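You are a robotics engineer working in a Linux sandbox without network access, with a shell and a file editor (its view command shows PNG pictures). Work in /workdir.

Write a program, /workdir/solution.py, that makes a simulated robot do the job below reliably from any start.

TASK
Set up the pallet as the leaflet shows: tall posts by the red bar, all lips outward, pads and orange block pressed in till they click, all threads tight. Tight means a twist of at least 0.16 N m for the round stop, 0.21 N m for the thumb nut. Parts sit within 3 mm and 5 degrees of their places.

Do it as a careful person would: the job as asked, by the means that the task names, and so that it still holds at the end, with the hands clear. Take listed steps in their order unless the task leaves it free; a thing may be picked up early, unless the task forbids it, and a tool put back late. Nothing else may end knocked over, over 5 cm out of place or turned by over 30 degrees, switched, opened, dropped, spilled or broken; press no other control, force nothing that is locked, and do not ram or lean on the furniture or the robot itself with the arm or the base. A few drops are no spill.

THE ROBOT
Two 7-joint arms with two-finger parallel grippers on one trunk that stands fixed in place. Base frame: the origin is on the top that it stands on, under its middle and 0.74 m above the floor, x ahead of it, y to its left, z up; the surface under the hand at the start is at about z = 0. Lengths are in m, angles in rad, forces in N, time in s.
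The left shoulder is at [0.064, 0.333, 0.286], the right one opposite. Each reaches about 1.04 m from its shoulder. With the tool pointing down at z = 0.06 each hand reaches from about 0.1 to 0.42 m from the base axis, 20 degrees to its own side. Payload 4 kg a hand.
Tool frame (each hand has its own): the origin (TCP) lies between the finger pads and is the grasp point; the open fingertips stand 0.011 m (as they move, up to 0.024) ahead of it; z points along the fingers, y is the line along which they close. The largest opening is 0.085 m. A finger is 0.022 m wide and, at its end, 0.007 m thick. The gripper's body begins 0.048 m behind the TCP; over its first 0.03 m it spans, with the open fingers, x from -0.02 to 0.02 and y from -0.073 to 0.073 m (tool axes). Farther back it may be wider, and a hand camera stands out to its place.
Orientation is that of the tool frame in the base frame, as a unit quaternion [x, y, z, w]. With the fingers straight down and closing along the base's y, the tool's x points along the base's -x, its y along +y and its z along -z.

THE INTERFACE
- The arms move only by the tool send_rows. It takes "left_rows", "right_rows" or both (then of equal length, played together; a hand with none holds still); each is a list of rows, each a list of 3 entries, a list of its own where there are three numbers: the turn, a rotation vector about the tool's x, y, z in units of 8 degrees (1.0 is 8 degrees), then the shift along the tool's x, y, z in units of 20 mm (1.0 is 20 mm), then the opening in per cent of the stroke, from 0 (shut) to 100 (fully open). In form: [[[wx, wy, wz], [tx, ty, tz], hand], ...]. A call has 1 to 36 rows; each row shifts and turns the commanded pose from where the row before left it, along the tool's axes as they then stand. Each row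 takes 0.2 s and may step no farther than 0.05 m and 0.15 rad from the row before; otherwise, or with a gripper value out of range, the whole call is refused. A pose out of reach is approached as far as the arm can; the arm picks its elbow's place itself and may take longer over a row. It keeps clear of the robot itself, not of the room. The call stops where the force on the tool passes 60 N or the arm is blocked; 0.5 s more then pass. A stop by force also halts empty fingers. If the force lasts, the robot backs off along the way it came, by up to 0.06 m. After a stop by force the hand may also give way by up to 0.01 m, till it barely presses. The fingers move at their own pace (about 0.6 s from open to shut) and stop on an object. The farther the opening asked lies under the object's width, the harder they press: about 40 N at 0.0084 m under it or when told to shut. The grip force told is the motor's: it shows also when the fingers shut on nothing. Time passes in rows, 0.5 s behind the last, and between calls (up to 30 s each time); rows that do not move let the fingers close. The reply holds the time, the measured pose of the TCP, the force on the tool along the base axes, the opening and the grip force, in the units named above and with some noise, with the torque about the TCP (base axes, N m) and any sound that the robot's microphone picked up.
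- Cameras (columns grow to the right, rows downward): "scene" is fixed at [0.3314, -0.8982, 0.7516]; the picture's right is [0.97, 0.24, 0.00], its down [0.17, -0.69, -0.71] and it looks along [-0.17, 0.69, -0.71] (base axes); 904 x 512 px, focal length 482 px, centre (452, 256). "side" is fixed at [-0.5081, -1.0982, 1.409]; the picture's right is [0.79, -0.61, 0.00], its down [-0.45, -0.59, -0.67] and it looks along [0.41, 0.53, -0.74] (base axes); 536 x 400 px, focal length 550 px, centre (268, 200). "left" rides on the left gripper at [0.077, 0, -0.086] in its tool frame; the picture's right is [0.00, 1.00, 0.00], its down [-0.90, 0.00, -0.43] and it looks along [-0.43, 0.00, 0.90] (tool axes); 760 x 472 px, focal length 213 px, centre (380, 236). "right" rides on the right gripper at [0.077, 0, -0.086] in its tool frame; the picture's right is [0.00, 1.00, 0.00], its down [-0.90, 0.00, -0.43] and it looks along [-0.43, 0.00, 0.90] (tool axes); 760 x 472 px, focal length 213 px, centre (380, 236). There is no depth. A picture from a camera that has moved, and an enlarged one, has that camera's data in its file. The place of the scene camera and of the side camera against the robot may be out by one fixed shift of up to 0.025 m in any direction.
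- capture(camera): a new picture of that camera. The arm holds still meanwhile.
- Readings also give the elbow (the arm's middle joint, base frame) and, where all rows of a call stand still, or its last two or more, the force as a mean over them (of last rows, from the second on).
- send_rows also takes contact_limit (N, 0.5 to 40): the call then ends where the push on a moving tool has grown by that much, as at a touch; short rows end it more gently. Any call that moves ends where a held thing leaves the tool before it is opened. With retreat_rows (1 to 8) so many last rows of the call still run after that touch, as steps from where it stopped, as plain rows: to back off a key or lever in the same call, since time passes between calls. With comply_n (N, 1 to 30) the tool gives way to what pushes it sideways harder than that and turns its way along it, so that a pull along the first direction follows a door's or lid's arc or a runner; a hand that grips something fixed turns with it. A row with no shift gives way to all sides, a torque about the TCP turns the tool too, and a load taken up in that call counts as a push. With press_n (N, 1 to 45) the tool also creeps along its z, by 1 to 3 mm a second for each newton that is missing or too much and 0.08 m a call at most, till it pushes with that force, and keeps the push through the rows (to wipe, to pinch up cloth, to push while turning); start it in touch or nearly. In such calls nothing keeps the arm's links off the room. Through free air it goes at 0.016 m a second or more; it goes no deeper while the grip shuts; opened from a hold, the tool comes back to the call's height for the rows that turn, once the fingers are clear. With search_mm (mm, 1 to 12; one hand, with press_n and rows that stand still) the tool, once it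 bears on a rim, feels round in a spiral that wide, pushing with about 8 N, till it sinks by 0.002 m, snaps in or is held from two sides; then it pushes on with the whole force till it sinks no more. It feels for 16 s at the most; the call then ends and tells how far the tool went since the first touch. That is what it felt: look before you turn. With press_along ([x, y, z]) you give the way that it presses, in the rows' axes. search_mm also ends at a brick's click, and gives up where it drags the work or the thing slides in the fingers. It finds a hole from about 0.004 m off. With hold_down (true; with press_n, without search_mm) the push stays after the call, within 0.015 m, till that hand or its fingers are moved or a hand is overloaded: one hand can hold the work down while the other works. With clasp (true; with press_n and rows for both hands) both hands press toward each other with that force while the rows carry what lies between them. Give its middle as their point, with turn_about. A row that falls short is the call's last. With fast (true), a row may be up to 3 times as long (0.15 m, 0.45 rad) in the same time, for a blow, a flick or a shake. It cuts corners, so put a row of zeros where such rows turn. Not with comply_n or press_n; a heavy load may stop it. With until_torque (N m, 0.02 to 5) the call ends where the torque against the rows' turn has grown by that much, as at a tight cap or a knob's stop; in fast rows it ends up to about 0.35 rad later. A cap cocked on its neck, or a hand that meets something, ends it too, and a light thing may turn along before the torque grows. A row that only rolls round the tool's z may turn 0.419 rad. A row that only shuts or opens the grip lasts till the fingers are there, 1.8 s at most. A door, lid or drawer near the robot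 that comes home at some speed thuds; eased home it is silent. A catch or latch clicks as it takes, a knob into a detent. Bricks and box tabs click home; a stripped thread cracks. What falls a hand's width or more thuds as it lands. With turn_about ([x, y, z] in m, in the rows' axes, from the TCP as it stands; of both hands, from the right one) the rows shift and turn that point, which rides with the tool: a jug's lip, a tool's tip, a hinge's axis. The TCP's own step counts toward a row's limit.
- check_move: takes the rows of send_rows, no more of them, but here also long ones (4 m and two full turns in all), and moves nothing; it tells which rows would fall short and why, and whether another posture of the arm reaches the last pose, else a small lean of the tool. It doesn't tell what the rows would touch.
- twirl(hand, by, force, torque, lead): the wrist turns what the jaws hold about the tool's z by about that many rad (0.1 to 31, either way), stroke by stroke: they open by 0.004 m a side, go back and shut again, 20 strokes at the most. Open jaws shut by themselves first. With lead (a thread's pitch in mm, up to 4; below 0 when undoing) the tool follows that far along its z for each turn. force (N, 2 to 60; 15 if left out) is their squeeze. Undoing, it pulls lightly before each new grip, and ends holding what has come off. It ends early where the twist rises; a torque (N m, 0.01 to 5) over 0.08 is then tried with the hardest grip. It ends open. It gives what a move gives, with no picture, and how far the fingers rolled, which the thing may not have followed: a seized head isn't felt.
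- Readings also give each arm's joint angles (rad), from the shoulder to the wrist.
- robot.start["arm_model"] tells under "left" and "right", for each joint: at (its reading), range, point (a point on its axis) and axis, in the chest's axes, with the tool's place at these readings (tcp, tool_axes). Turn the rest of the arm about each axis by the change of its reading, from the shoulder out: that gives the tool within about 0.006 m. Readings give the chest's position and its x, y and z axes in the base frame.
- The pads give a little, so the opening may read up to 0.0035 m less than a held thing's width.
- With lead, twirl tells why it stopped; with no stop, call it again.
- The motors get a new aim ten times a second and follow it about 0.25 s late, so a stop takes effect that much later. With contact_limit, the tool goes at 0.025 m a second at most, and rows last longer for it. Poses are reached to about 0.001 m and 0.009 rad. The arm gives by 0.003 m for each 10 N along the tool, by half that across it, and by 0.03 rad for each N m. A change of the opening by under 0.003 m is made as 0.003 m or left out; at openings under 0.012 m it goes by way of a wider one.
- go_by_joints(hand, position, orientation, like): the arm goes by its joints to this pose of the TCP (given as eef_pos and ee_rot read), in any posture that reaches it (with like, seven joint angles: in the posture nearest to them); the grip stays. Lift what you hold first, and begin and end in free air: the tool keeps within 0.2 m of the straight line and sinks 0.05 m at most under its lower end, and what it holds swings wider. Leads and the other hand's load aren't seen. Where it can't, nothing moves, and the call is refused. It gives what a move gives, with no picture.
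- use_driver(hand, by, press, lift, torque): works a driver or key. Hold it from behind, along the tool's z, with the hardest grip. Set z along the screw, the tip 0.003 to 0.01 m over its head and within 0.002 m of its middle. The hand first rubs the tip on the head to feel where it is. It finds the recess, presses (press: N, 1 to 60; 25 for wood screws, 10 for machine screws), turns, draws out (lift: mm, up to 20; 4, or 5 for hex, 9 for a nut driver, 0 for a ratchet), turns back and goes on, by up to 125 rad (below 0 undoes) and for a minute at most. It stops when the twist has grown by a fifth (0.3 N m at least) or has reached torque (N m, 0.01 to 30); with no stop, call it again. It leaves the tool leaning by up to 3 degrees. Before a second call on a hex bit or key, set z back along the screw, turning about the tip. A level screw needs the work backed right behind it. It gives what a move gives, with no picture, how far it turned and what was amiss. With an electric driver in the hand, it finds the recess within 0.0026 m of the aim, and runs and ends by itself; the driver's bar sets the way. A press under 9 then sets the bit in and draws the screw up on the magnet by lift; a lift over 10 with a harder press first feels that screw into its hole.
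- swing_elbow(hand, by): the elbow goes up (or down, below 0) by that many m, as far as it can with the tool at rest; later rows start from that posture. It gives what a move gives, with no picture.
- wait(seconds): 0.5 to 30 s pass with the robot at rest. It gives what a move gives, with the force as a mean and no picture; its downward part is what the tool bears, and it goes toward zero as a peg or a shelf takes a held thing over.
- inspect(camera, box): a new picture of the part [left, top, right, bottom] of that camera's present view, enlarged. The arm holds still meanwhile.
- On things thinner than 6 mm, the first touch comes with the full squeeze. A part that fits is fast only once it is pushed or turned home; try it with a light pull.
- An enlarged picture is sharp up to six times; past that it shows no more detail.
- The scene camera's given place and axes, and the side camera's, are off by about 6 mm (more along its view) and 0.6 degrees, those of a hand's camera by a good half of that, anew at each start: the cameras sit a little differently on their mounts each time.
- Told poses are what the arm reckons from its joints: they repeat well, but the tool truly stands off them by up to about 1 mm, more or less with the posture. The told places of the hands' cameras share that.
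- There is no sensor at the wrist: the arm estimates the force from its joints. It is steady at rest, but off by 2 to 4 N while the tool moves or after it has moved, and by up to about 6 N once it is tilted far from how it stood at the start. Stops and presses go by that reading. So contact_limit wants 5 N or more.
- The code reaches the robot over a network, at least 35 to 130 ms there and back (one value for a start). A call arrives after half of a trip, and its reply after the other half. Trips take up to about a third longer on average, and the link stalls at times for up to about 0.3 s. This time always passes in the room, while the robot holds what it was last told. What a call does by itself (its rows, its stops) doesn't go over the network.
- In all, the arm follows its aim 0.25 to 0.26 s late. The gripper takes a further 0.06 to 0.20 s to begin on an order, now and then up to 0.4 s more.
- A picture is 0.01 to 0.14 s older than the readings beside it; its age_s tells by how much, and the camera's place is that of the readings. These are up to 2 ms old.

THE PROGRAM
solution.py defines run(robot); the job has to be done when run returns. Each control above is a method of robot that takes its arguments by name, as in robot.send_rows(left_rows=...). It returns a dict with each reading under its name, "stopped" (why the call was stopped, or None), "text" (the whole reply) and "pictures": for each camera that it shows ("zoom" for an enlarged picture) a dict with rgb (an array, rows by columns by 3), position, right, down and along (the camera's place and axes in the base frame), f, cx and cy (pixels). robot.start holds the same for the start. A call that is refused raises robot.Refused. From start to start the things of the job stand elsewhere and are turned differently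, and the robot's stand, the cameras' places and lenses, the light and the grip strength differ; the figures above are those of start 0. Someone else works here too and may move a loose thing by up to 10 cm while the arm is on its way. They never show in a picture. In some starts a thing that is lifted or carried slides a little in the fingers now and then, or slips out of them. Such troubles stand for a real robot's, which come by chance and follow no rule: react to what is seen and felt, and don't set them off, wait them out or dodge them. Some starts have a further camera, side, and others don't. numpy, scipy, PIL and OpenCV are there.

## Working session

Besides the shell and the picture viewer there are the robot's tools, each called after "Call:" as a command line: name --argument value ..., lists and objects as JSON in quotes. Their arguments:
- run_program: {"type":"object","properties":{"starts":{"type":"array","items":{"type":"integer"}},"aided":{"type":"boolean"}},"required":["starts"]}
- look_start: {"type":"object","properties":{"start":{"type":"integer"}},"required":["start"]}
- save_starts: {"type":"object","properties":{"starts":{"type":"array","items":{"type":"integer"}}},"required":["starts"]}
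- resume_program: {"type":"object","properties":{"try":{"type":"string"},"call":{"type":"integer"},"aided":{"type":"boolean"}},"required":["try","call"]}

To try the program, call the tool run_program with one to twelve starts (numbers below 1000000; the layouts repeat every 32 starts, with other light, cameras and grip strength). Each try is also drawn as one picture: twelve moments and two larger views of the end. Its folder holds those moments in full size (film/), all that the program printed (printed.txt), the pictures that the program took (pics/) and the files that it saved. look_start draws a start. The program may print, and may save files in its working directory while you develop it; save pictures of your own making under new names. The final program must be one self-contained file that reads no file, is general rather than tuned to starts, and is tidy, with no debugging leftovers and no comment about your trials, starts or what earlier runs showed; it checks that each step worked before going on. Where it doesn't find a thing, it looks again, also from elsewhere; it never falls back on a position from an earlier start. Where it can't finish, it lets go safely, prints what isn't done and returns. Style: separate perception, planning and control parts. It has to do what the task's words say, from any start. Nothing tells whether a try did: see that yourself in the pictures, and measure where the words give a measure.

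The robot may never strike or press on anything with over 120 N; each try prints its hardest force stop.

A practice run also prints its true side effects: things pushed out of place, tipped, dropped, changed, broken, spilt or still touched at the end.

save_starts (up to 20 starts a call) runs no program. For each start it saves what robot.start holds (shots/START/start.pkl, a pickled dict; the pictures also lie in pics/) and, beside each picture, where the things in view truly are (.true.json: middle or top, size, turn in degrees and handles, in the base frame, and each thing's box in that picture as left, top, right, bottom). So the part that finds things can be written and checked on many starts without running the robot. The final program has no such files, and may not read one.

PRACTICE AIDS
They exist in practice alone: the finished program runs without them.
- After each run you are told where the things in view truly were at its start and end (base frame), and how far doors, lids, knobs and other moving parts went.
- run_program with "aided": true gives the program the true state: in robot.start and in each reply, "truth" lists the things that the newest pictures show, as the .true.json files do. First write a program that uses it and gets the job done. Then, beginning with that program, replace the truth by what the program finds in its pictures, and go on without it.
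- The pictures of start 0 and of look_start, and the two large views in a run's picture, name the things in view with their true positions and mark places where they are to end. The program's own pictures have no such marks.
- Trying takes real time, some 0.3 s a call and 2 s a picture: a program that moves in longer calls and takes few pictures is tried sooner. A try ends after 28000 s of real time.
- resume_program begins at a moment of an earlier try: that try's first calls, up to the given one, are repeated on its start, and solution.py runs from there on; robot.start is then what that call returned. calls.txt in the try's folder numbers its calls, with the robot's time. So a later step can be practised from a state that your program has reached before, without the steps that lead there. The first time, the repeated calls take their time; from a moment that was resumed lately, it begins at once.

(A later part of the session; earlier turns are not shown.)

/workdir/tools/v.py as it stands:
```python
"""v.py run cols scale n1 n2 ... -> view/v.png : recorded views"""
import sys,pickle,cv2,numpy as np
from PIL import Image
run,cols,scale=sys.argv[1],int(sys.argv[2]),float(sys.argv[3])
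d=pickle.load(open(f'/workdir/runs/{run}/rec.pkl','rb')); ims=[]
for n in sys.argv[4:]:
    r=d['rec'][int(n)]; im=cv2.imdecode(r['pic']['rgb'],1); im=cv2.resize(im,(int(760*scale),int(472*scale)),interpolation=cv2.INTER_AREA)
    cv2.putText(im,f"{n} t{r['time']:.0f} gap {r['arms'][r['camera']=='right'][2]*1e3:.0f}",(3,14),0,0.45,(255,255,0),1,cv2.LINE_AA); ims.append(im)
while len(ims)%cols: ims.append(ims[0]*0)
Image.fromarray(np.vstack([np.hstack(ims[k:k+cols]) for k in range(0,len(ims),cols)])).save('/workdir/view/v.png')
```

```bash
cd /workdir; cat src/50_control.py src/51_survey.py
```

```text
# =============================================================================
# Control
# =============================================================================

ROW_TURN, ROW_SHIFT, ROW_TIME, MOST_ROWS = np.radians(8), 0.02, 0.2, 36


class Trouble(Exception):
    """A step did not go as planned; place is where things may no longer be as the scene has them."""

    def __init__(self, what, place=None):
        super().__init__(what)
        self.place = place


class Driver:
    """Moves the arms, takes their pictures, and keeps their state up to date."""

    def __init__(self, robot):
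        self.robot, self.rng = robot, np.random.default_rng(0)
        start = robot.start
        self.arms = [Arm(side, Kinematics(start["arm_model"][side], start["chest position"])) for side in SIDES]
        self.scene = Scene(self.arms)
        self.asked = {arm: STROKE for arm in self.arms}
        self.mounts = {name: Mount() for name in start["pictures"]}
        self.heard, self.settled, self.working = "", True, None
        self._read(start)
        self.first_views = {name: self._view(name, picture) for name, picture in start["pictures"].items()}

    def _read(self, reply):
        for arm in self.arms:
            arm.q = np.array(reply[f"{arm.side}_joint angles"])
            arm.tool = pose(reply[f"{arm.side}_eef_pos"], Rotation.from_quat(reply[f"{arm.side}_ee_rot"]).as_matrix())
            arm.gap = reply[f"{arm.side}_finger_gap"]
            arm.force = np.array(reply.get(f"{arm.side}_mean force", reply[f"{arm.side}_force"]))
        self.heard += str(reply.get("heard", ""))
        self.settled = False
        return reply.get("stopped")

    def _order(self, control, **arguments):
        """Calls one of the robot's controls, and tells why it was stopped, if it was."""
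        try:
            return self._read(getattr(self.robot, control)(**arguments))
        except self.robot.Refused as refusal:
            raise Trouble(f"{control} was refused: {refusal}") from None

    @property
    def clicked(self):
        return "snap" in self.heard or "click" in self.heard

    def _view(self, camera, picture):
        return View(picture, self.mounts[camera], self.scene.robot().clear_of(picture["position"]))

    def settle(self):
        if not self.settled:
            self._order("wait", seconds=0.5)
            self.settled = True

    def pixels(self, arm, points):
        """Where points lie in the whole picture of a hand's camera."""
        lens = self.first_views[arm.side]
        local = apply(inverse(arm.tool @ CAMERA @ lens.mount.error), points)
        return lens.centre + lens.f * local[:, :2] / np.maximum(local[:, 2:], 0.01)

    def zoom(self, arm, pixels, spare=8):
        """An enlarged picture that takes in those pixels."""
        self.settle()
        size = self.first_views[arm.side].size
        low, high = np.clip(pixels.min(0) - spare, 0, size), np.clip(pixels.max(0) + spare, 0, size)
        half = size / 2 * max(((high - low) / size).max(), 1 / 6)
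        middle = np.clip((low + high) / 2, half, size - half)
        corners = np.round(np.concatenate([middle - half, middle + half])).astype(int).tolist()
        return self._view(arm.side, self.robot.inspect(camera=arm.side, box=corners)["pictures"]["zoom"])

    def picture(self, arm, points):
        self.settle()
        return self.zoom(arm, self.pixels(arm, points))

    def row(self, arm, step=np.eye(4)):
        twist, opening = twist_between(np.eye(4), step), np.clip(100 * self.asked[arm] / STROKE, 0, 100)
        return [(twist[3:] / ROW_TURN).tolist(), (twist[:3] / ROW_SHIFT).tolist(), float(opening)]

    def rows(self, arm, start, end, speed):
        count = max(np.linalg.norm((end - start)[:3, 3]) / (ROW_TIME * speed), angle_between(start, end) / 0.13)
        way = between(start, end, np.linspace(0, 1, int(count) + 2))
        return [self.row(arm, step) for step in inverse(way[:-1]) @ way[1:]]

    def send(self, arm, rows, **options):
        """Plays the rows, and tells why they were stopped, if they were."""
        for k in range(0, len(rows), MOST_ROWS):
            stopped = self._order("send_rows", **{f"{arm.side}_rows": rows[k:k + MOST_ROWS]}, **options)
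            if stopped:
                return stopped
        return None

    def glide(self, arm, target, speed=0.1, **options):
        return self.send(arm, self.rows(arm, arm.tool, target, speed), **options)

    def aim(self, arm, target):
        """Takes up the last bit of the way to a pose."""
        for _ in range(2):
            if np.linalg.norm((target - arm.tool)[:3, 3]) > 0.3 * MM or angle_between(arm.tool, target) > 0.006:
                self.glide(arm, target, 0.03)

    def press(self, arm, force, rows=8, **options):
        """Presses straight down."""
        down = (-arm.tool[2, :3]).tolist()
        stopped = self.send(arm, [self.row(arm)] * rows, press_n=force, press_along=down, **options)
        if "passed its limit" in str(stopped):
            raise Trouble(f"the {arm.side} hand was knocked", arm.tool[:3, 3])
        return stopped

    def twirl(self, arm, **options):
        stopped = self._order("twirl", hand=arm.side, **options)
        self.asked[arm] = arm.gap
        return stopped

    def grip(self, arm, gap):
        self.asked[arm] = gap
        self.send(arm, [self.row(arm)])

    def travel(self, arm, goal, points=None, load=()):
        """Goes by the joints to a posture, round whatever is in the way."""
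        points = hand_skin(round(arm.gap / MM), 0.012) if points is None else points
        target = arm.kinematics.forward(goal[None])[0]
        for attempt in range(5):
            way = self.scene.space(arm, *load).path(goal, points, self.rng, laden=bool(load) and not attempt)
            if way and all(self._hop(arm, posture) for posture in way):
                return
            log("off the way", way is None)
            if attempt and not way:
                break
            if np.linalg.norm((target - arm.tool)[:3, 3]) < 5 * MM and angle_between(target, arm.tool) < 0.03:
                return
        raise Trouble(f"no way for the {arm.side} arm")

    def _hop(self, arm, goal):
        """One straight move of the joints, halved till the tool keeps near its line; tells whether it got there."""
        tools = arm.kinematics.forward(np.linspace(arm.q, goal, 9))
        places = tools[:, :3, 3]
        if (np.linalg.norm(places - np.linspace(places[0], places[-1], 9), axis=1).max() > 0.08
                or places[:, 2].min() < places[[0, -1], 2].min() - 0.02 or np.abs(goal - arm.q)[:6].max() > 1.5):
            return self._hop(arm, (arm.q + goal) / 2) and self._hop(arm, goal)
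        log("from", arm.q.round(2), "to", goal.round(2))
        try:
            stopped = self._order("go_by_joints", hand=arm.side, position=places[-1].tolist(), like=goal.tolist(),
                                  orientation=Rotation.from_matrix(tools[-1, :3, :3]).as_quat().tolist())
        except Trouble as trouble:
            log("refused", str(trouble)[25:200], arm.side, arm.q.round(2), goal.round(2), eul(arm.tool), eul(tools[-1]))
            stopped = self._trace(arm, goal)
        log("hop", arm.side, "dq", np.abs(arm.q - goal).max().round(2), "dp", (np.linalg.norm(arm.tool[:3, 3] - places[-1]) * 1e3).round(1), (arm.q - goal).round(1), stopped)
        if stopped:
            raise Trouble(f"the {arm.side} arm was stopped: {stopped}", arm.tool[:3, 3])
        return np.abs(arm.q - goal).max() < 0.35

    def _trace(self, arm, goal):
        """Leads the tool by rows along the way that a straight move of the joints would take."""
        way = arm.kinematics.forward(np.linspace(arm.q, goal, int(np.abs(goal - arm.q).sum() / 0.08) + 2))
        return self.send(arm, [row for a, b in zip([arm.tool, *way[1:]], way[1:]) for row in self.rows(arm, a, b, 0.2)])

    def park(self, arm):
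        """Takes an arm up and out of the way."""
        if np.abs(arm.q[:6] - PARKED).max() > 0.3:
            space, up = self.scene.space(arm), shifted(arm.tool, np.array([0, 0.03, 0.06])[:, None] * Z)
            room = space.hand_room(up, hand_skin(round(arm.gap / MM), 0.012))
            if arm.tool[2, 3] < 0.13 and len(space.glide(arm.q, up)) == 3 and room.min() >= min(room[0], 0.01):
                self.glide(arm, up[-1])
            self.travel(arm, arm.parked().q)

    def take_turn(self, arm):
        for other in self.arms:
            if other is not arm:
                self.park(other)
        self.working = arm

    def stand(self, arms, targets, earlier, distance, **options):
        """Takes the camera of one of the arms to where it sees the targets well, and tells which."""
        choices = [(worth * (1.6 if arm is self.working else 1), arm, posture) for arm in arms
                   for worth, posture in stances(self.scene, arm, targets, earlier, distance, self.rng, **options)]
        for _, arm, posture in sorted(choices, key=lambda choice: -choice[0]):
            with contextlib.suppress(Trouble):
                self.take_turn(arm)
                self.travel(arm, posture)
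                self.settle()
                return arm
        raise Trouble("no place to look from")


class Lookout:
    """Finds the things on the bench with the hands' cameras, and keeps the scene true."""

    def __init__(self, driver):
        self.driver, self.scene = driver, driver.scene

    def survey(self):
        """Finds the room, the large things and then every part."""
        driver, scene = self.driver, self.scene
        scene.bench = find_bench(list(driver.first_views.values()))
        for arm in driver.arms:
            driver.glide(arm, shifted(arm.tool, max(scene.unexplored + 0.05 - arm.tool[2, 3], 0) * Z))
        ground, views = scene.ground(0.05, 0.04), []
        for arm in driver.arms:
            self._overlook([arm], ground, views, 3)
        scene.bench, scene.doubt = fit(BENCH_TOP, scene.bench, views, (40, 25, 15, 8), LEVEL, doubt=2 * MM)[0], 0.01
        self._add_large(["leaflet"], views)
        self._add_large(["deck"], views)
        scene.unexplored = 0.1
        self._calibrate(views)
        self._add_large(["pad board", "post holder"], views)
        self._complete(scene.ground(0.005, 0.01), views)

    def forget(self):
        """Drops all that a survey has found."""
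        for arm in self.driver.arms:
            with contextlib.suppress(Trouble):
                self.driver.park(arm)
        self.scene.forget()
        for mount in self.driver.mounts.values():
            mount.error = np.eye(4)

    def _overlook(self, arms, ground, views, count, distance=0.5):
        """Adds views of the ground from some places, each in enlarged quarters."""
        for _ in range(count):
            arm = self.driver.stand(arms, ground, views, distance)
            size = self.driver.first_views[arm.side].size
            pixels = self.driver.pixels(arm, ground)
            pixels = pixels[((pixels > 0) & (pixels < size)).all(1)]
            quarters = (pixels > size / 2) @ (1, 2) * (np.ptp(pixels, axis=0) > 0.55 * size).any()
            views += [self.driver.zoom(arm, pixels[quarters == k], 25) for k in range(4) if (quarters == k).sum() > 4]

    def _add_large(self, kinds, views):
        for _ in range(4):
            while kinds:
                found = [find_large(kind, views, self.scene) for kind in kinds]
                thing = max(found, key=lambda thing: thing.score * thing.shape.radius)
                log("large", thing.kind, round(thing.score, 2), eul(thing.pose))
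                if thing.score < 0.36:
                    break
                self.scene.things.append(thing)
                kinds.remove(thing.kind)
            if not kinds:
                return
            self._overlook(self.driver.arms, thing.outline, views, 1)
            self._overlook(self.driver.arms, self.scene.ground(0.05, 0.04), views, 1)
        raise Trouble(f"the {kinds[0]} was not found")

    def _calibrate(self, views):
        """Learns how each hand's camera sits, from the deck as it looks from several sides."""
        driver, deck = self.driver, self.scene.deck
        targets = apply(deck.pose, DECK.points[DECK.points[:, 2] > -MM][::12]) + MM * Z
        slack = (0.02, 0.02, 0.7 * MM, 0.001, 0.001, 0.5)
        for arm in sorted(driver.arms, key=lambda arm: arm is not driver.working):
            close = []
            for _ in range(4):
                driver.stand([arm], targets, close, 0.26, variety=0.7)
                close.append(driver.picture(arm, deck.corners))
            deck.pose, score = fit(DECK, deck.pose, close, (9, 6, 4, 3, 2, 1.2, 0.8, 0.6), slack,
                                   doubt=0.35 * MM, mount=driver.mounts[arm.side])
            log("calibrated", eul(deck.pose), round(score, 2), (twist_between(np.eye(4), driver.mounts[arm.side].error) * 1e3).round(1))
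            if score < 0.6:
                raise Trouble("the deck does not look as it should")
            deck.pose = pose((*deck.pose[:2, 3], DECK_TOP), frame(Z, deck.pose[:3, 1]))
            views.extend(close)

    def _complete(self, ground, views):
        """Finds the parts that are missing from the scene: on that ground, then anywhere."""
        scene = self.scene
        for attempt in range(7):
            spots = find_spots(scene.missing(), ground, views, scene, attempt)
            log("spots", [(s.colour, (s.place * 1e3).round().astype(int).tolist()) for s in spots])
            self._study(spots)
            views += [view for spot in spots for view in spot.views]
            self._identify([spot for spot in spots if len(spot.views) >= 2], max(SURE - 0.06 * attempt, 0.58))
            if not scene.missing():
                scene.unexplored = 0
                return
            if attempt:
                ground = scene.ground(0.005, 0.01)
            self._overlook(self.driver.arms, ground[::len(ground) // 300 + 1], views, 2, 0.4)
        raise Trouble(f"not found: {', '.join(scene.missing())}")

    def _study(self, spots):
        """Takes close views of each spot from several sides."""
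        for _ in range(4 + len(spots)):
            wanted = [spot for spot in spots if len(spot.views) < 3]
            if not wanted:
                break
            earlier = [view for spot in wanted for view in spot.views]
            arm = self.driver.stand(self.driver.arms, np.array([spot.place for spot in wanted]), earlier, 0.3)
            eye = (arm.tool @ CAMERA)[:3, 3]
            screens = (self.scene.screens() + self.scene.robot()).clear_of(eye)
            for spot in spots:
                size = max(shape.radius for shape in SHAPES.values() if shape.colour == spot.colour)
                around = spot.place + np.concatenate([ring(size, 0, 8), [size * Z, 0 * Z]])
                pixels = self.driver.pixels(arm, around)
                near, clear = np.linalg.norm(spot.place - eye) < 0.42, screens.hide(around, eye).mean() < 0.35
                framed = self.driver.first_views[arm.side].inside(pixels).mean() > 0.7
                if len(spot.views) < 5 and near and clear and framed:
                    spot.views.append(self.driver.zoom(arm, pixels))

    def _identify(self, spots, least):
        """Adds the parts that lie at the spots to the scene, the surest first."""
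        scene, found = self.scene, []
        for spot in spots:
            kinds = [kind for kind in dict.fromkeys(scene.missing()) if SHAPES[kind].colour == spot.colour]
            found.append(recognise(spot, kinds, scene))
            log("found", found[-1].kind, round(found[-1].score, 2), eul(found[-1].pose), [v.number for v in spot.views])
        for thing in sorted(found, key=by_score, reverse=True):
            is_new = scene.bulk().distance(thing.middle[None])[0] > 0
            if thing.score > least and thing.kind in scene.missing() and is_new:
                scene.things.append(thing)

    def review(self, place):
        """Looks over the surroundings of a place, and finds again whatever has left its own."""
        driver, scene = self.driver, self.scene
        for arm in driver.arms:
            driver.park(arm)
        scene.unexplored = 0.1
        ground, views = scene.around(place, 0.22), []
        self._overlook(driver.arms, ground[::len(ground) // 200 + 1], views, 2, 0.38)
        for thing in [thing for thing in scene.things if thing.kind in LARGE]:
            if unmatched(thing, views, scene):
                self._overlook(driver.arms, thing.outline, views, 2)
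            if unmatched(thing, views, scene):
                self._find_again(thing, views)
        for thing in [thing for thing in scene.things if thing.kind in KINDS]:
            if unmatched(thing, views, scene) if thing.base else any(gone(thing, view, scene) for view in views):
                log("gone", thing.kind)
                scene.remove(thing)
        self._complete(ground, views)

    def _find_again(self, thing, views):
        """Finds a large thing that has been moved, with what is mounted on it."""
        scene = self.scene
        load = [thing] + [other for other in scene.things if thing is scene.deck and other.base]
        scene.things[:] = [other for other in scene.things if other not in load]
        try:
            self._add_large([thing.kind], views)
            T = scene.things.pop().pose
        finally:
            scene.things += load
        scene.move(thing, T)

    def confirm(self, arm, thing):
        """From close by, checks that nothing has been moved, and finds a part's pose exactly."""
        driver, scene = self.driver, self.scene
        whole = driver.zoom(arm, np.array([(0, 0), driver.first_views[arm.side].size]))
        missed = [other for other in scene.loose() if gone(other, whole, scene)]
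        if missed:
            self.lose(missed[0])
        view = driver.picture(arm, thing.corners)
        T, score = track(thing, view, scene, RESTING)
        log("confirm", thing.kind, round(score, 2), view.number, (twist_between(thing.pose, T) * 1e3).round(1))
        if score < 0.6:
            self.lose(thing)
        thing.pose = T

    def lose(self, thing):
        if thing.kind in KINDS:
            self.scene.remove(thing)
        raise Trouble(f"the {thing.kind} is not where it was", thing.middle)

    def locate(self, base, view):
        """The pose of the deck or of a post on it as that view shows it; the scene follows."""
        scene, deck = self.scene, self.scene.deck
        T, score = track_deck(view, scene)
        log("locate deck", round(score, 2), view.number, (twist_between(deck.pose, T) * 1e3).round(1))
        if score < 0.5:
            self.lose(deck)
        scene.move(deck, T)
        seen = T
        if base is not deck:
            seen, score = track(base, view, scene, MOUNTED, reach=2)
            log("locate post", round(score, 2), (twist_between(base.pose, seen) * 1e3).round(1))
        scene.move(deck, pose((*T[:2, 3], DECK_TOP), frame(Z, T[:3, 1])))
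        if score < 0.45:
            self.lose(base)
        return seen
```

```bash
cd /workdir; cat src/52_handle.py; cat exp/dbg.py exp/full.py
```

```text
HARDEST = 60


@dataclass
class Load:
    """A part in a hand; grasp holds the tool's pose in the part's frame as it was last seen."""
    arm: Arm
    thing: Thing
    grasp: Grasps

    @property
    def width(self):
        return self.grasp.widths[0] * MM

    @property
    def pose(self):
        return self.arm.tool @ inverse(self.grasp.poses[0])

    def tool_for(self, T):
        return T @ self.grasp.poses[0]


class Handler:
    """The hands' skills: each checks that it worked, and raises Trouble if it did not."""

    def __init__(self, driver, lookout):
        self.driver, self.lookout, self.scene = driver, lookout, driver.scene
        self.load = None

    def pick(self, thing, reach, grasp):
        driver, arm, width, planned = self.driver, reach.arm, grasp.widths[0] * MM, thing.pose
        driver.take_turn(arm)
        driver.grip(arm, width + SLACK_MM * MM)
        driver.travel(arm, reach.drawn_back)
        self.lookout.confirm(arm, thing)
        away, turned = thing.shape.difference(thing.pose, planned)
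        if away > 3 * MM or turned > 0.12:
            raise Trouble(f"the {thing.kind} has shifted")
        tool = thing.pose @ inverse(planned) @ reach.tool
        driver.glide(arm, tool @ pose(-0.035 * Z), 0.05)
        stopped = driver.glide(arm, tool, 0.025, contact_limit=9)
        log("descent", stopped, (twist_between(tool, arm.tool) * 1e3).round(1), arm.force)
        if np.linalg.norm((tool - arm.tool)[:3, 3]) > 2.5 * MM:
            self._withdraw(arm)
            self.lookout.lose(thing)
        if not stopped:
            driver.aim(arm, tool)
        held = inverse(thing.pose) @ arm.tool
        driver.grip(arm, 0)
        log("gripped", thing.kind, round(arm.gap * 1e3, 1), arm.force, LAST[0][arm.side + "_finger_force"])
        self.load = Load(arm, thing, replace(grasp, poses=held[None]))
        if abs(arm.gap + MM - width) > 3.5 * MM:
            self.let_go()
            self.lookout.lose(thing)
        thing.base = None
        driver.glide(arm, shifted(arm.tool, 0.016 * Z), 0.03)
        self._still_held(driver.glide(arm, shifted(tool, RISE * Z)))
        self._look_at_load()

    def _withdraw(self, arm, by=BACK_OFF):
        self.driver.glide(arm, arm.tool @ pose(-by * Z), 0.06)

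    def let_go(self, back_off=BACK_OFF):
        load, self.load = self.load, None
        load.thing.pose = load.pose
        self.driver.grip(load.arm, load.arm.gap + 0.5 * SLACK_MM * MM)
        self.driver.grip(load.arm, load.width + SLACK_MM * MM)
        self._withdraw(load.arm, back_off)

    def _still_held(self, stopped=None):
        load = self.load
        load.thing.pose = load.pose
        if stopped:
            log("stopped", stopped, load.arm.gap)
            self.driver.settle()
        if load.arm.gap < 2 * MM:
            self.load = None
            self.lookout.lose(load.thing)
        if abs(load.arm.gap + MM - load.width) > 5 * MM:
            self.dump()

    def dump(self):
        """Lowers a part that is held in an unknown way till it touches the bench, and leaves it there."""
        load, self.load = self.load, None
        driver, arm, thing = self.driver, load.arm, load.thing
        hanging = rod((0, 0, 0), (0, 0, 0.02 + 1.6 * thing.shape.radius), 0.7 * thing.shape.radius, 1).skin(0.01)
        posture = plan_dump(self.scene, arm, thing)
        try:
            driver.glide(arm, shifted(arm.tool, max(DUMP_HEIGHT - arm.tool[2, 3], 0) * Z))
            if posture is not None:
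                driver.travel(arm, posture, np.concatenate([hand_skin(round(arm.gap / MM), 0.012), hanging]), [thing])
                driver.glide(arm, shifted(arm.tool, (0.032 - arm.tool[2, 3]) * Z), 0.012, contact_limit=5)
        finally:
            log("dumped at", eul(arm.tool))
            driver.grip(arm, 0.06)
            thing.pose = pose(arm.tool[:3, 3])
            self._withdraw(arm)
            self.lookout.lose(thing)

    def _look_at_load(self, *also):
        """Finds how the part now sits in the fingers; gives the picture, which also takes in the given points."""
        load, thing = self.load, self.load.thing
        self.driver.settle()
        self._still_held()
        view = self.driver.picture(load.arm, np.concatenate([thing.corners, *also]))
        T, score = in_hand(thing, load.arm.tool, load.arm.gap, view, self.scene)
        log("in hand", round(score, 2), view.number, (twist_between(inverse(load.arm.tool) @ thing.pose @ pose(axes=(inverse(thing.pose) @ load.arm.tool)[:3, :3]), inverse(load.arm.tool) @ T @ pose(axes=(inverse(thing.pose) @ load.arm.tool)[:3, :3])) * 1e3).round(1), round(load.arm.gap * 1e3, 1))
        if score < 0.45:
            self.dump()
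        thing.pose = T
        load.grasp = replace(load.grasp, poses=(inverse(T) @ load.arm.tool)[None])
        return view

    def _carry(self, posture):
        load = self.load
        part = apply(inverse(load.grasp.poses[0]), load.thing.shape.solids.skin(0.008))
        points = np.concatenate([hand_skin(int(load.grasp.widths[0]), 0.012), part])
        try:
            self.driver.travel(load.arm, posture, points, [load.thing])
        finally:
            self._still_held()

    def _bring(self, reach):
        """Carries the part to over where the reach sets it; gives that pose, or None if it has slid meanwhile."""
        load = self.load
        before = load.grasp.poses[0]
        self._carry(reach.raised)
        self._look_at_load()
        away, turned = load.thing.shape.difference(inverse(before), inverse(load.grasp.poses[0]))
        return reach.tool @ inverse(before) if away < 2.2 * MM and turned < 0.08 else None

    def hand_over(self, handover):
        """Gives the part to the other hand, unless it has slid on the way there."""
        driver, load, thing = self.driver, self.load, self.load.thing
        arm, grasp, width = handover.taker.arm, handover.grasp, handover.grasp.widths[0] * MM
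        if self._bring(handover.giver) is None:
            return
        driver.grip(arm, width + SLACK_MM * MM)
        driver.travel(arm, handover.taker.drawn_back)
        driver.glide(arm, thing.pose @ grasp.poses[0] @ pose(-0.04 * Z), 0.06)
        self._look_at_load()
        view = driver.picture(arm, thing.corners)
        T, score = track(thing, view, self.scene, OFFERED, frame(thing.middle - view.eye, view.pose[:3, 1]))
        log("offered", round(score, 2), view.number, (twist_between(thing.pose, T) * 1e3).round(1))
        tool = T @ grasp.poses[0]
        clear = score > 0.5 and hands_apart(load.grasp, grasp) > 1.5 * MM
        if clear and not driver.glide(arm, tool, 0.02, contact_limit=9):
            driver.aim(arm, tool)
            driver.grip(arm, 0)
        log("taken", round(arm.gap * 1e3, 1), (twist_between(tool, arm.tool) * 1e3).round(1), arm.force, load.arm.force)
        if abs(arm.gap + MM - width) > 3.5 * MM:
            driver.grip(arm, width + SLACK_MM * MM)
            self._withdraw(arm, HANDS_OFF)
            driver.park(arm)
            return
        self.let_go(HANDS_OFF)
        self.load = Load(arm, thing, replace(grasp, poses=(inverse(T) @ tool)[None]))
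        driver.take_turn(arm)
        self._look_at_load()

    def put_down(self, reach):
        """Sets the part on the bench; tells whether it did."""
        driver, arm, thing = self.driver, reach.arm, self.load.thing
        T = self._bring(reach)
        if T is None:
            return False
        tool = self.load.tool_for(T)
        driver.glide(arm, shifted(tool, 0.012 * Z))
        self._still_held(driver.glide(arm, tool, 0.012, contact_limit=6))
        log("put", (twist_between(tool, arm.tool) * 1e3).round(1), arm.force)
        self.let_go()
        thing.pose = shifted(thing.pose, -thing.corners[:, 2].min() * Z)
        self.lookout.confirm(arm, thing)
        return True

    def insert(self, reach, base, seat):
        """Puts the part into its seat on the base and lets go; tells whether it did."""
        driver, arm, load, thing = self.driver, reach.arm, self.load, self.load.thing
        kind, before = KINDS[thing.kind], base.pose
        T = self._bring(reach)
        if T is None:
            return False
        seat = thing.shape.twin_near(seat, inverse(before) @ T)
        around = apply(seat, ring(0.075, 0, 8)) * (1, 1, 0) - (base.pose[2, 3] - DECK_TOP) * Z
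        goal = self.lookout.locate(base, driver.picture(arm, apply(base.pose, around))) @ seat
        hover = (kind.entry + 5) * MM * Z
        try:
            for _ in range(3):
                self._still_held(driver.glide(arm, shifted(load.tool_for(goal), hover), 0.06))
                view = self._look_at_load(apply(base.pose, around))
                goal = self.lookout.locate(base, view) @ seat
                driver.aim(arm, shifted(load.tool_for(goal), hover - 2.5 * MM * Z))
                if self._lower(goal, kind):
                    self.let_go()
                    return True
            raise Trouble(f"the {thing.kind} does not go in")
        finally:
            if self.load:
                driver.glide(arm, shifted(arm.tool, 0.04 * Z))

    def _lower(self, goal, kind):
        """Presses the part down, feeling for the hole if need be; tells whether it went in."""
        driver, arm, load = self.driver, self.load.arm, self.load
        bias, driver.heard = float(np.clip(arm.force[2], -4, 6)), ""

        def press(force, **options):
            for _ in range(6):
                z = arm.tool[2, 3]
                stopped = driver.press(arm, force + bias, **options)
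                self._still_held(stopped)
                log("press", force, options, "off", ((load.pose - goal)[:3, 3] * 1e3).round(1), arm.force, driver.heard, stopped)
                if z - arm.tool[2, 3] < 0.5 * MM or arm.force[2] > 0.8 * force + bias or options:
                    break
            return (load.pose - goal)[2, 3] / MM - kind.sunk

        if press(7) > 1 and press(9, search_mm=4) > 3.5 and not driver.clicked:
            return False
        heights = [press(force) for force in (20, 30) if kind.clicks and not driver.clicked]
        return not heights or driver.clicked or heights[-1] < 1

    def push_home(self, thing):
        """Presses on a part with the shut fingers; gives how far its top then is over where it was thought to be."""
        driver, reach = self.driver, plan_push(self.scene, thing)
        if reach is None:
            raise Trouble(f"the {thing.kind} cannot be pressed")
        arm = reach.arm
        driver.take_turn(arm)
        driver.grip(arm, 0)
        driver.travel(arm, reach.raised)
        driver.glide(arm, shifted(reach.tool, 0.008 * Z), 0.06)
        for force in (8, 22, 35):
            if force < 30 or not driver.clicked:
                driver.press(arm, force, 10)
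                log("push", force, ((arm.tool - reach.tool)[:3, 3] * 1e3).round(1), arm.force, driver.heard)
        over = (arm.tool - reach.tool)[2, 3]
        self._withdraw(arm)
        return over

    def shove(self, thing):
        """Pushes a part that cannot be gripped to where there is more room; it then has to be found anew."""
        driver, plan = self.driver, plan_shove(self.scene, thing)
        log("shove", plan and (eul(plan[0].tool), plan[1]))
        if plan:
            reach, way = plan
            arm = reach.arm
            driver.take_turn(arm)
            driver.grip(arm, 0)
            driver.travel(arm, reach.raised)
            if not driver.glide(arm, reach.tool, 0.025, contact_limit=7):
                driver.glide(arm, shifted(reach.tool, way), 0.015, contact_limit=7)
                driver.glide(arm, shifted(arm.tool, -0.1 * way))
            driver.glide(arm, shifted(arm.tool, RISE * Z))
        self.lookout.lose(thing)

    def height_over(self, arm, thing, base, seat):
        """How far a part stands over its seat, if it is on it at all; the scene follows."""
        around = apply(base.pose @ seat, ring(0.075, 0, 8)) * (1, 1, 0) + DECK_TOP * Z
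        view = self.driver.picture(arm, np.concatenate([around, thing.corners]))
        goal = self.lookout.locate(base, view) @ seat
        T, score = on_seat(thing, goal, view, self.scene)
        log("on seat", thing.kind, round(score, 2), view.number, (twist_between(goal, T) * 1e3).round(1))
        if score < 0.42:
            self.lookout.lose(thing)
        height = max((T - goal)[2, 3], 0)
        thing.pose = base.pose @ shifted(seat, height * Z)
        return height, goal

    def screw(self, thing, base, seat):
        """Turns a part down its stud till it is tight; gives the arm that did."""
        driver, kind = self.driver, KINDS[thing.kind]
        plan = plan_turning(self.scene, thing, base.pose @ seat)
        if plan is None:
            raise Trouble(f"the {thing.kind} cannot be turned")
        arm, posture, tool, stroke = plan
        grip = inverse(base.pose @ seat) @ tool
        driver.take_turn(arm)
        driver.grip(arm, (kind.pinches[0][1] + 16) * MM)
        driver.travel(arm, posture)
        height, goal = self.height_over(arm, thing, base, seat)
        tool, proof = goal @ grip, kind.tight + 0.09
        driver.glide(arm, shifted(tool, 0.04 * Z))
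        driver.glide(arm, tool, 0.025, contact_limit=9)
        driver.aim(arm, tool)

        def bears(torque, force, angle, longest):
            """Turns by up to that angle; tells whether the twist then rose to the torque."""
            by = min(stroke, longest)
            for _ in range(int(angle / by) + 1):
                stopped = driver.twirl(arm, by=by, force=force, torque=torque, lead=kind.pitch)
                log("twirl", str(stopped)[:26], torque, force, ((arm.tool - tool)[:3, 3] * 1e3).round(1), round(angle_between(arm.tool, tool), 2), round(arm.gap * 1e3, 1), driver.heard)
                if arm.gap < 0.01:
                    break
                driver.glide(arm, tool, 0.05)
                if "rose to the torque" in str(stopped):
                    return True
            return False

        bears(proof, 18, 2 * np.pi * height / (kind.pitch * MM), np.inf)
        tight = bears(proof, HARDEST, 7 * np.pi, 1.3)
        if tight:
            bears(2 * proof, HARDEST, 2, 1.1)
        self._withdraw(arm)
        if not tight:
            raise Trouble(f"the {thing.kind} does not get tight")
        return arm
import resource,pickle,time,traceback,warnings
warnings.simplefilter("ignore")
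np.set_printoptions(precision=3,suppress=True,linewidth=200)
LOGF=open('log.txt','w'); CLOCK=[0.0]; LAST=[None]; T0=time.time()
def log(*a):
    print(f'{CLOCK[0]:.0f}s/{time.time()-T0:.0f}',*a,file=LOGF,flush=True)
def eul(T): return f"{(T[:3,3]*1e3).round(1)}{Rotation.from_matrix(T[:3,:3]).as_euler('xyz',degrees=True).round(1)}"
_read0=Driver._read
def _read1(self,reply):
    CLOCK[0]=reply['time_s']; LAST[0]={k:v for k,v in reply.items() if k!='pictures'}; return _read0(self,reply)
Driver._read=_read1
REC=[]
_view0=Driver._view
def _view1(self,camera,picture):
    v=_view0(self,camera,picture); v.number=len(REC)
    REC.append(dict(camera=camera,time=CLOCK[0],pic={k:(cv2.imencode('.jpg',x,[cv2.IMWRITE_JPEG_QUALITY,97,cv2.IMWRITE_JPEG_SAMPLING_FACTOR,cv2.IMWRITE_JPEG_SAMPLING_FACTOR_444])[1] if k=='rgb' else x) for k,x in picture.items()},
        screens=(v.screens.poses,v.screens.halves,v.screens.rounds),arms=[(a.q,a.tool,a.gap) for a in self.arms],mount=v.mount.error.copy()))
    return v
Driver._view=_view1
def dump(robot,**extra):
    pickle.dump(dict(rec=REC,start={k:v for k,v in robot.start.items() if k!='pictures'},**extra),open('rec.pkl','wb'))
_run0=run
JOB=[]
_init0=Job.__init__
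def _init1(self,robot): _init0(self,robot); JOB.append(self)
Job.__init__=_init1
def run(robot):
    try: _run0(robot)
    except Exception: log(traceback.format_exc()); print('CRASH')
    finally:
        sc=JOB[0].scene; log('end',resource.getrusage(0).ru_maxrss//1024,'MB cpu',round(time.process_time())); dump(robot,things=[(t.kind,t.pose,t.score) for t in sc.things],bench=sc.bench)
```

```bash
cd /workdir; export PYTHONPATH=$PYTHONPATH:tools OMP_NUM_THREADS=1; python3 tools/lg.py '032_start41' -a | grep "on seat pad" | cut -c1-120; python3 tools/v.py 032_start17 2 0.7 166 177 184 197
```

```text
1694 on seat pad 0.8 176 [-0.1 0.1 0.3 -0.8 -1.9 -1571.3]
1754 on seat pad 0.8 183 [-0.1 0.1 0.1 -2. -0.3 -522.4]
1804 on seat pad 0.83 190 [-0. -0.1 0.4 0. 0.3 -1833.6]
1847 on seat pad 0.84 197 [0.1 -0.2 0.3 1.2 0.5 -1833.6]
```

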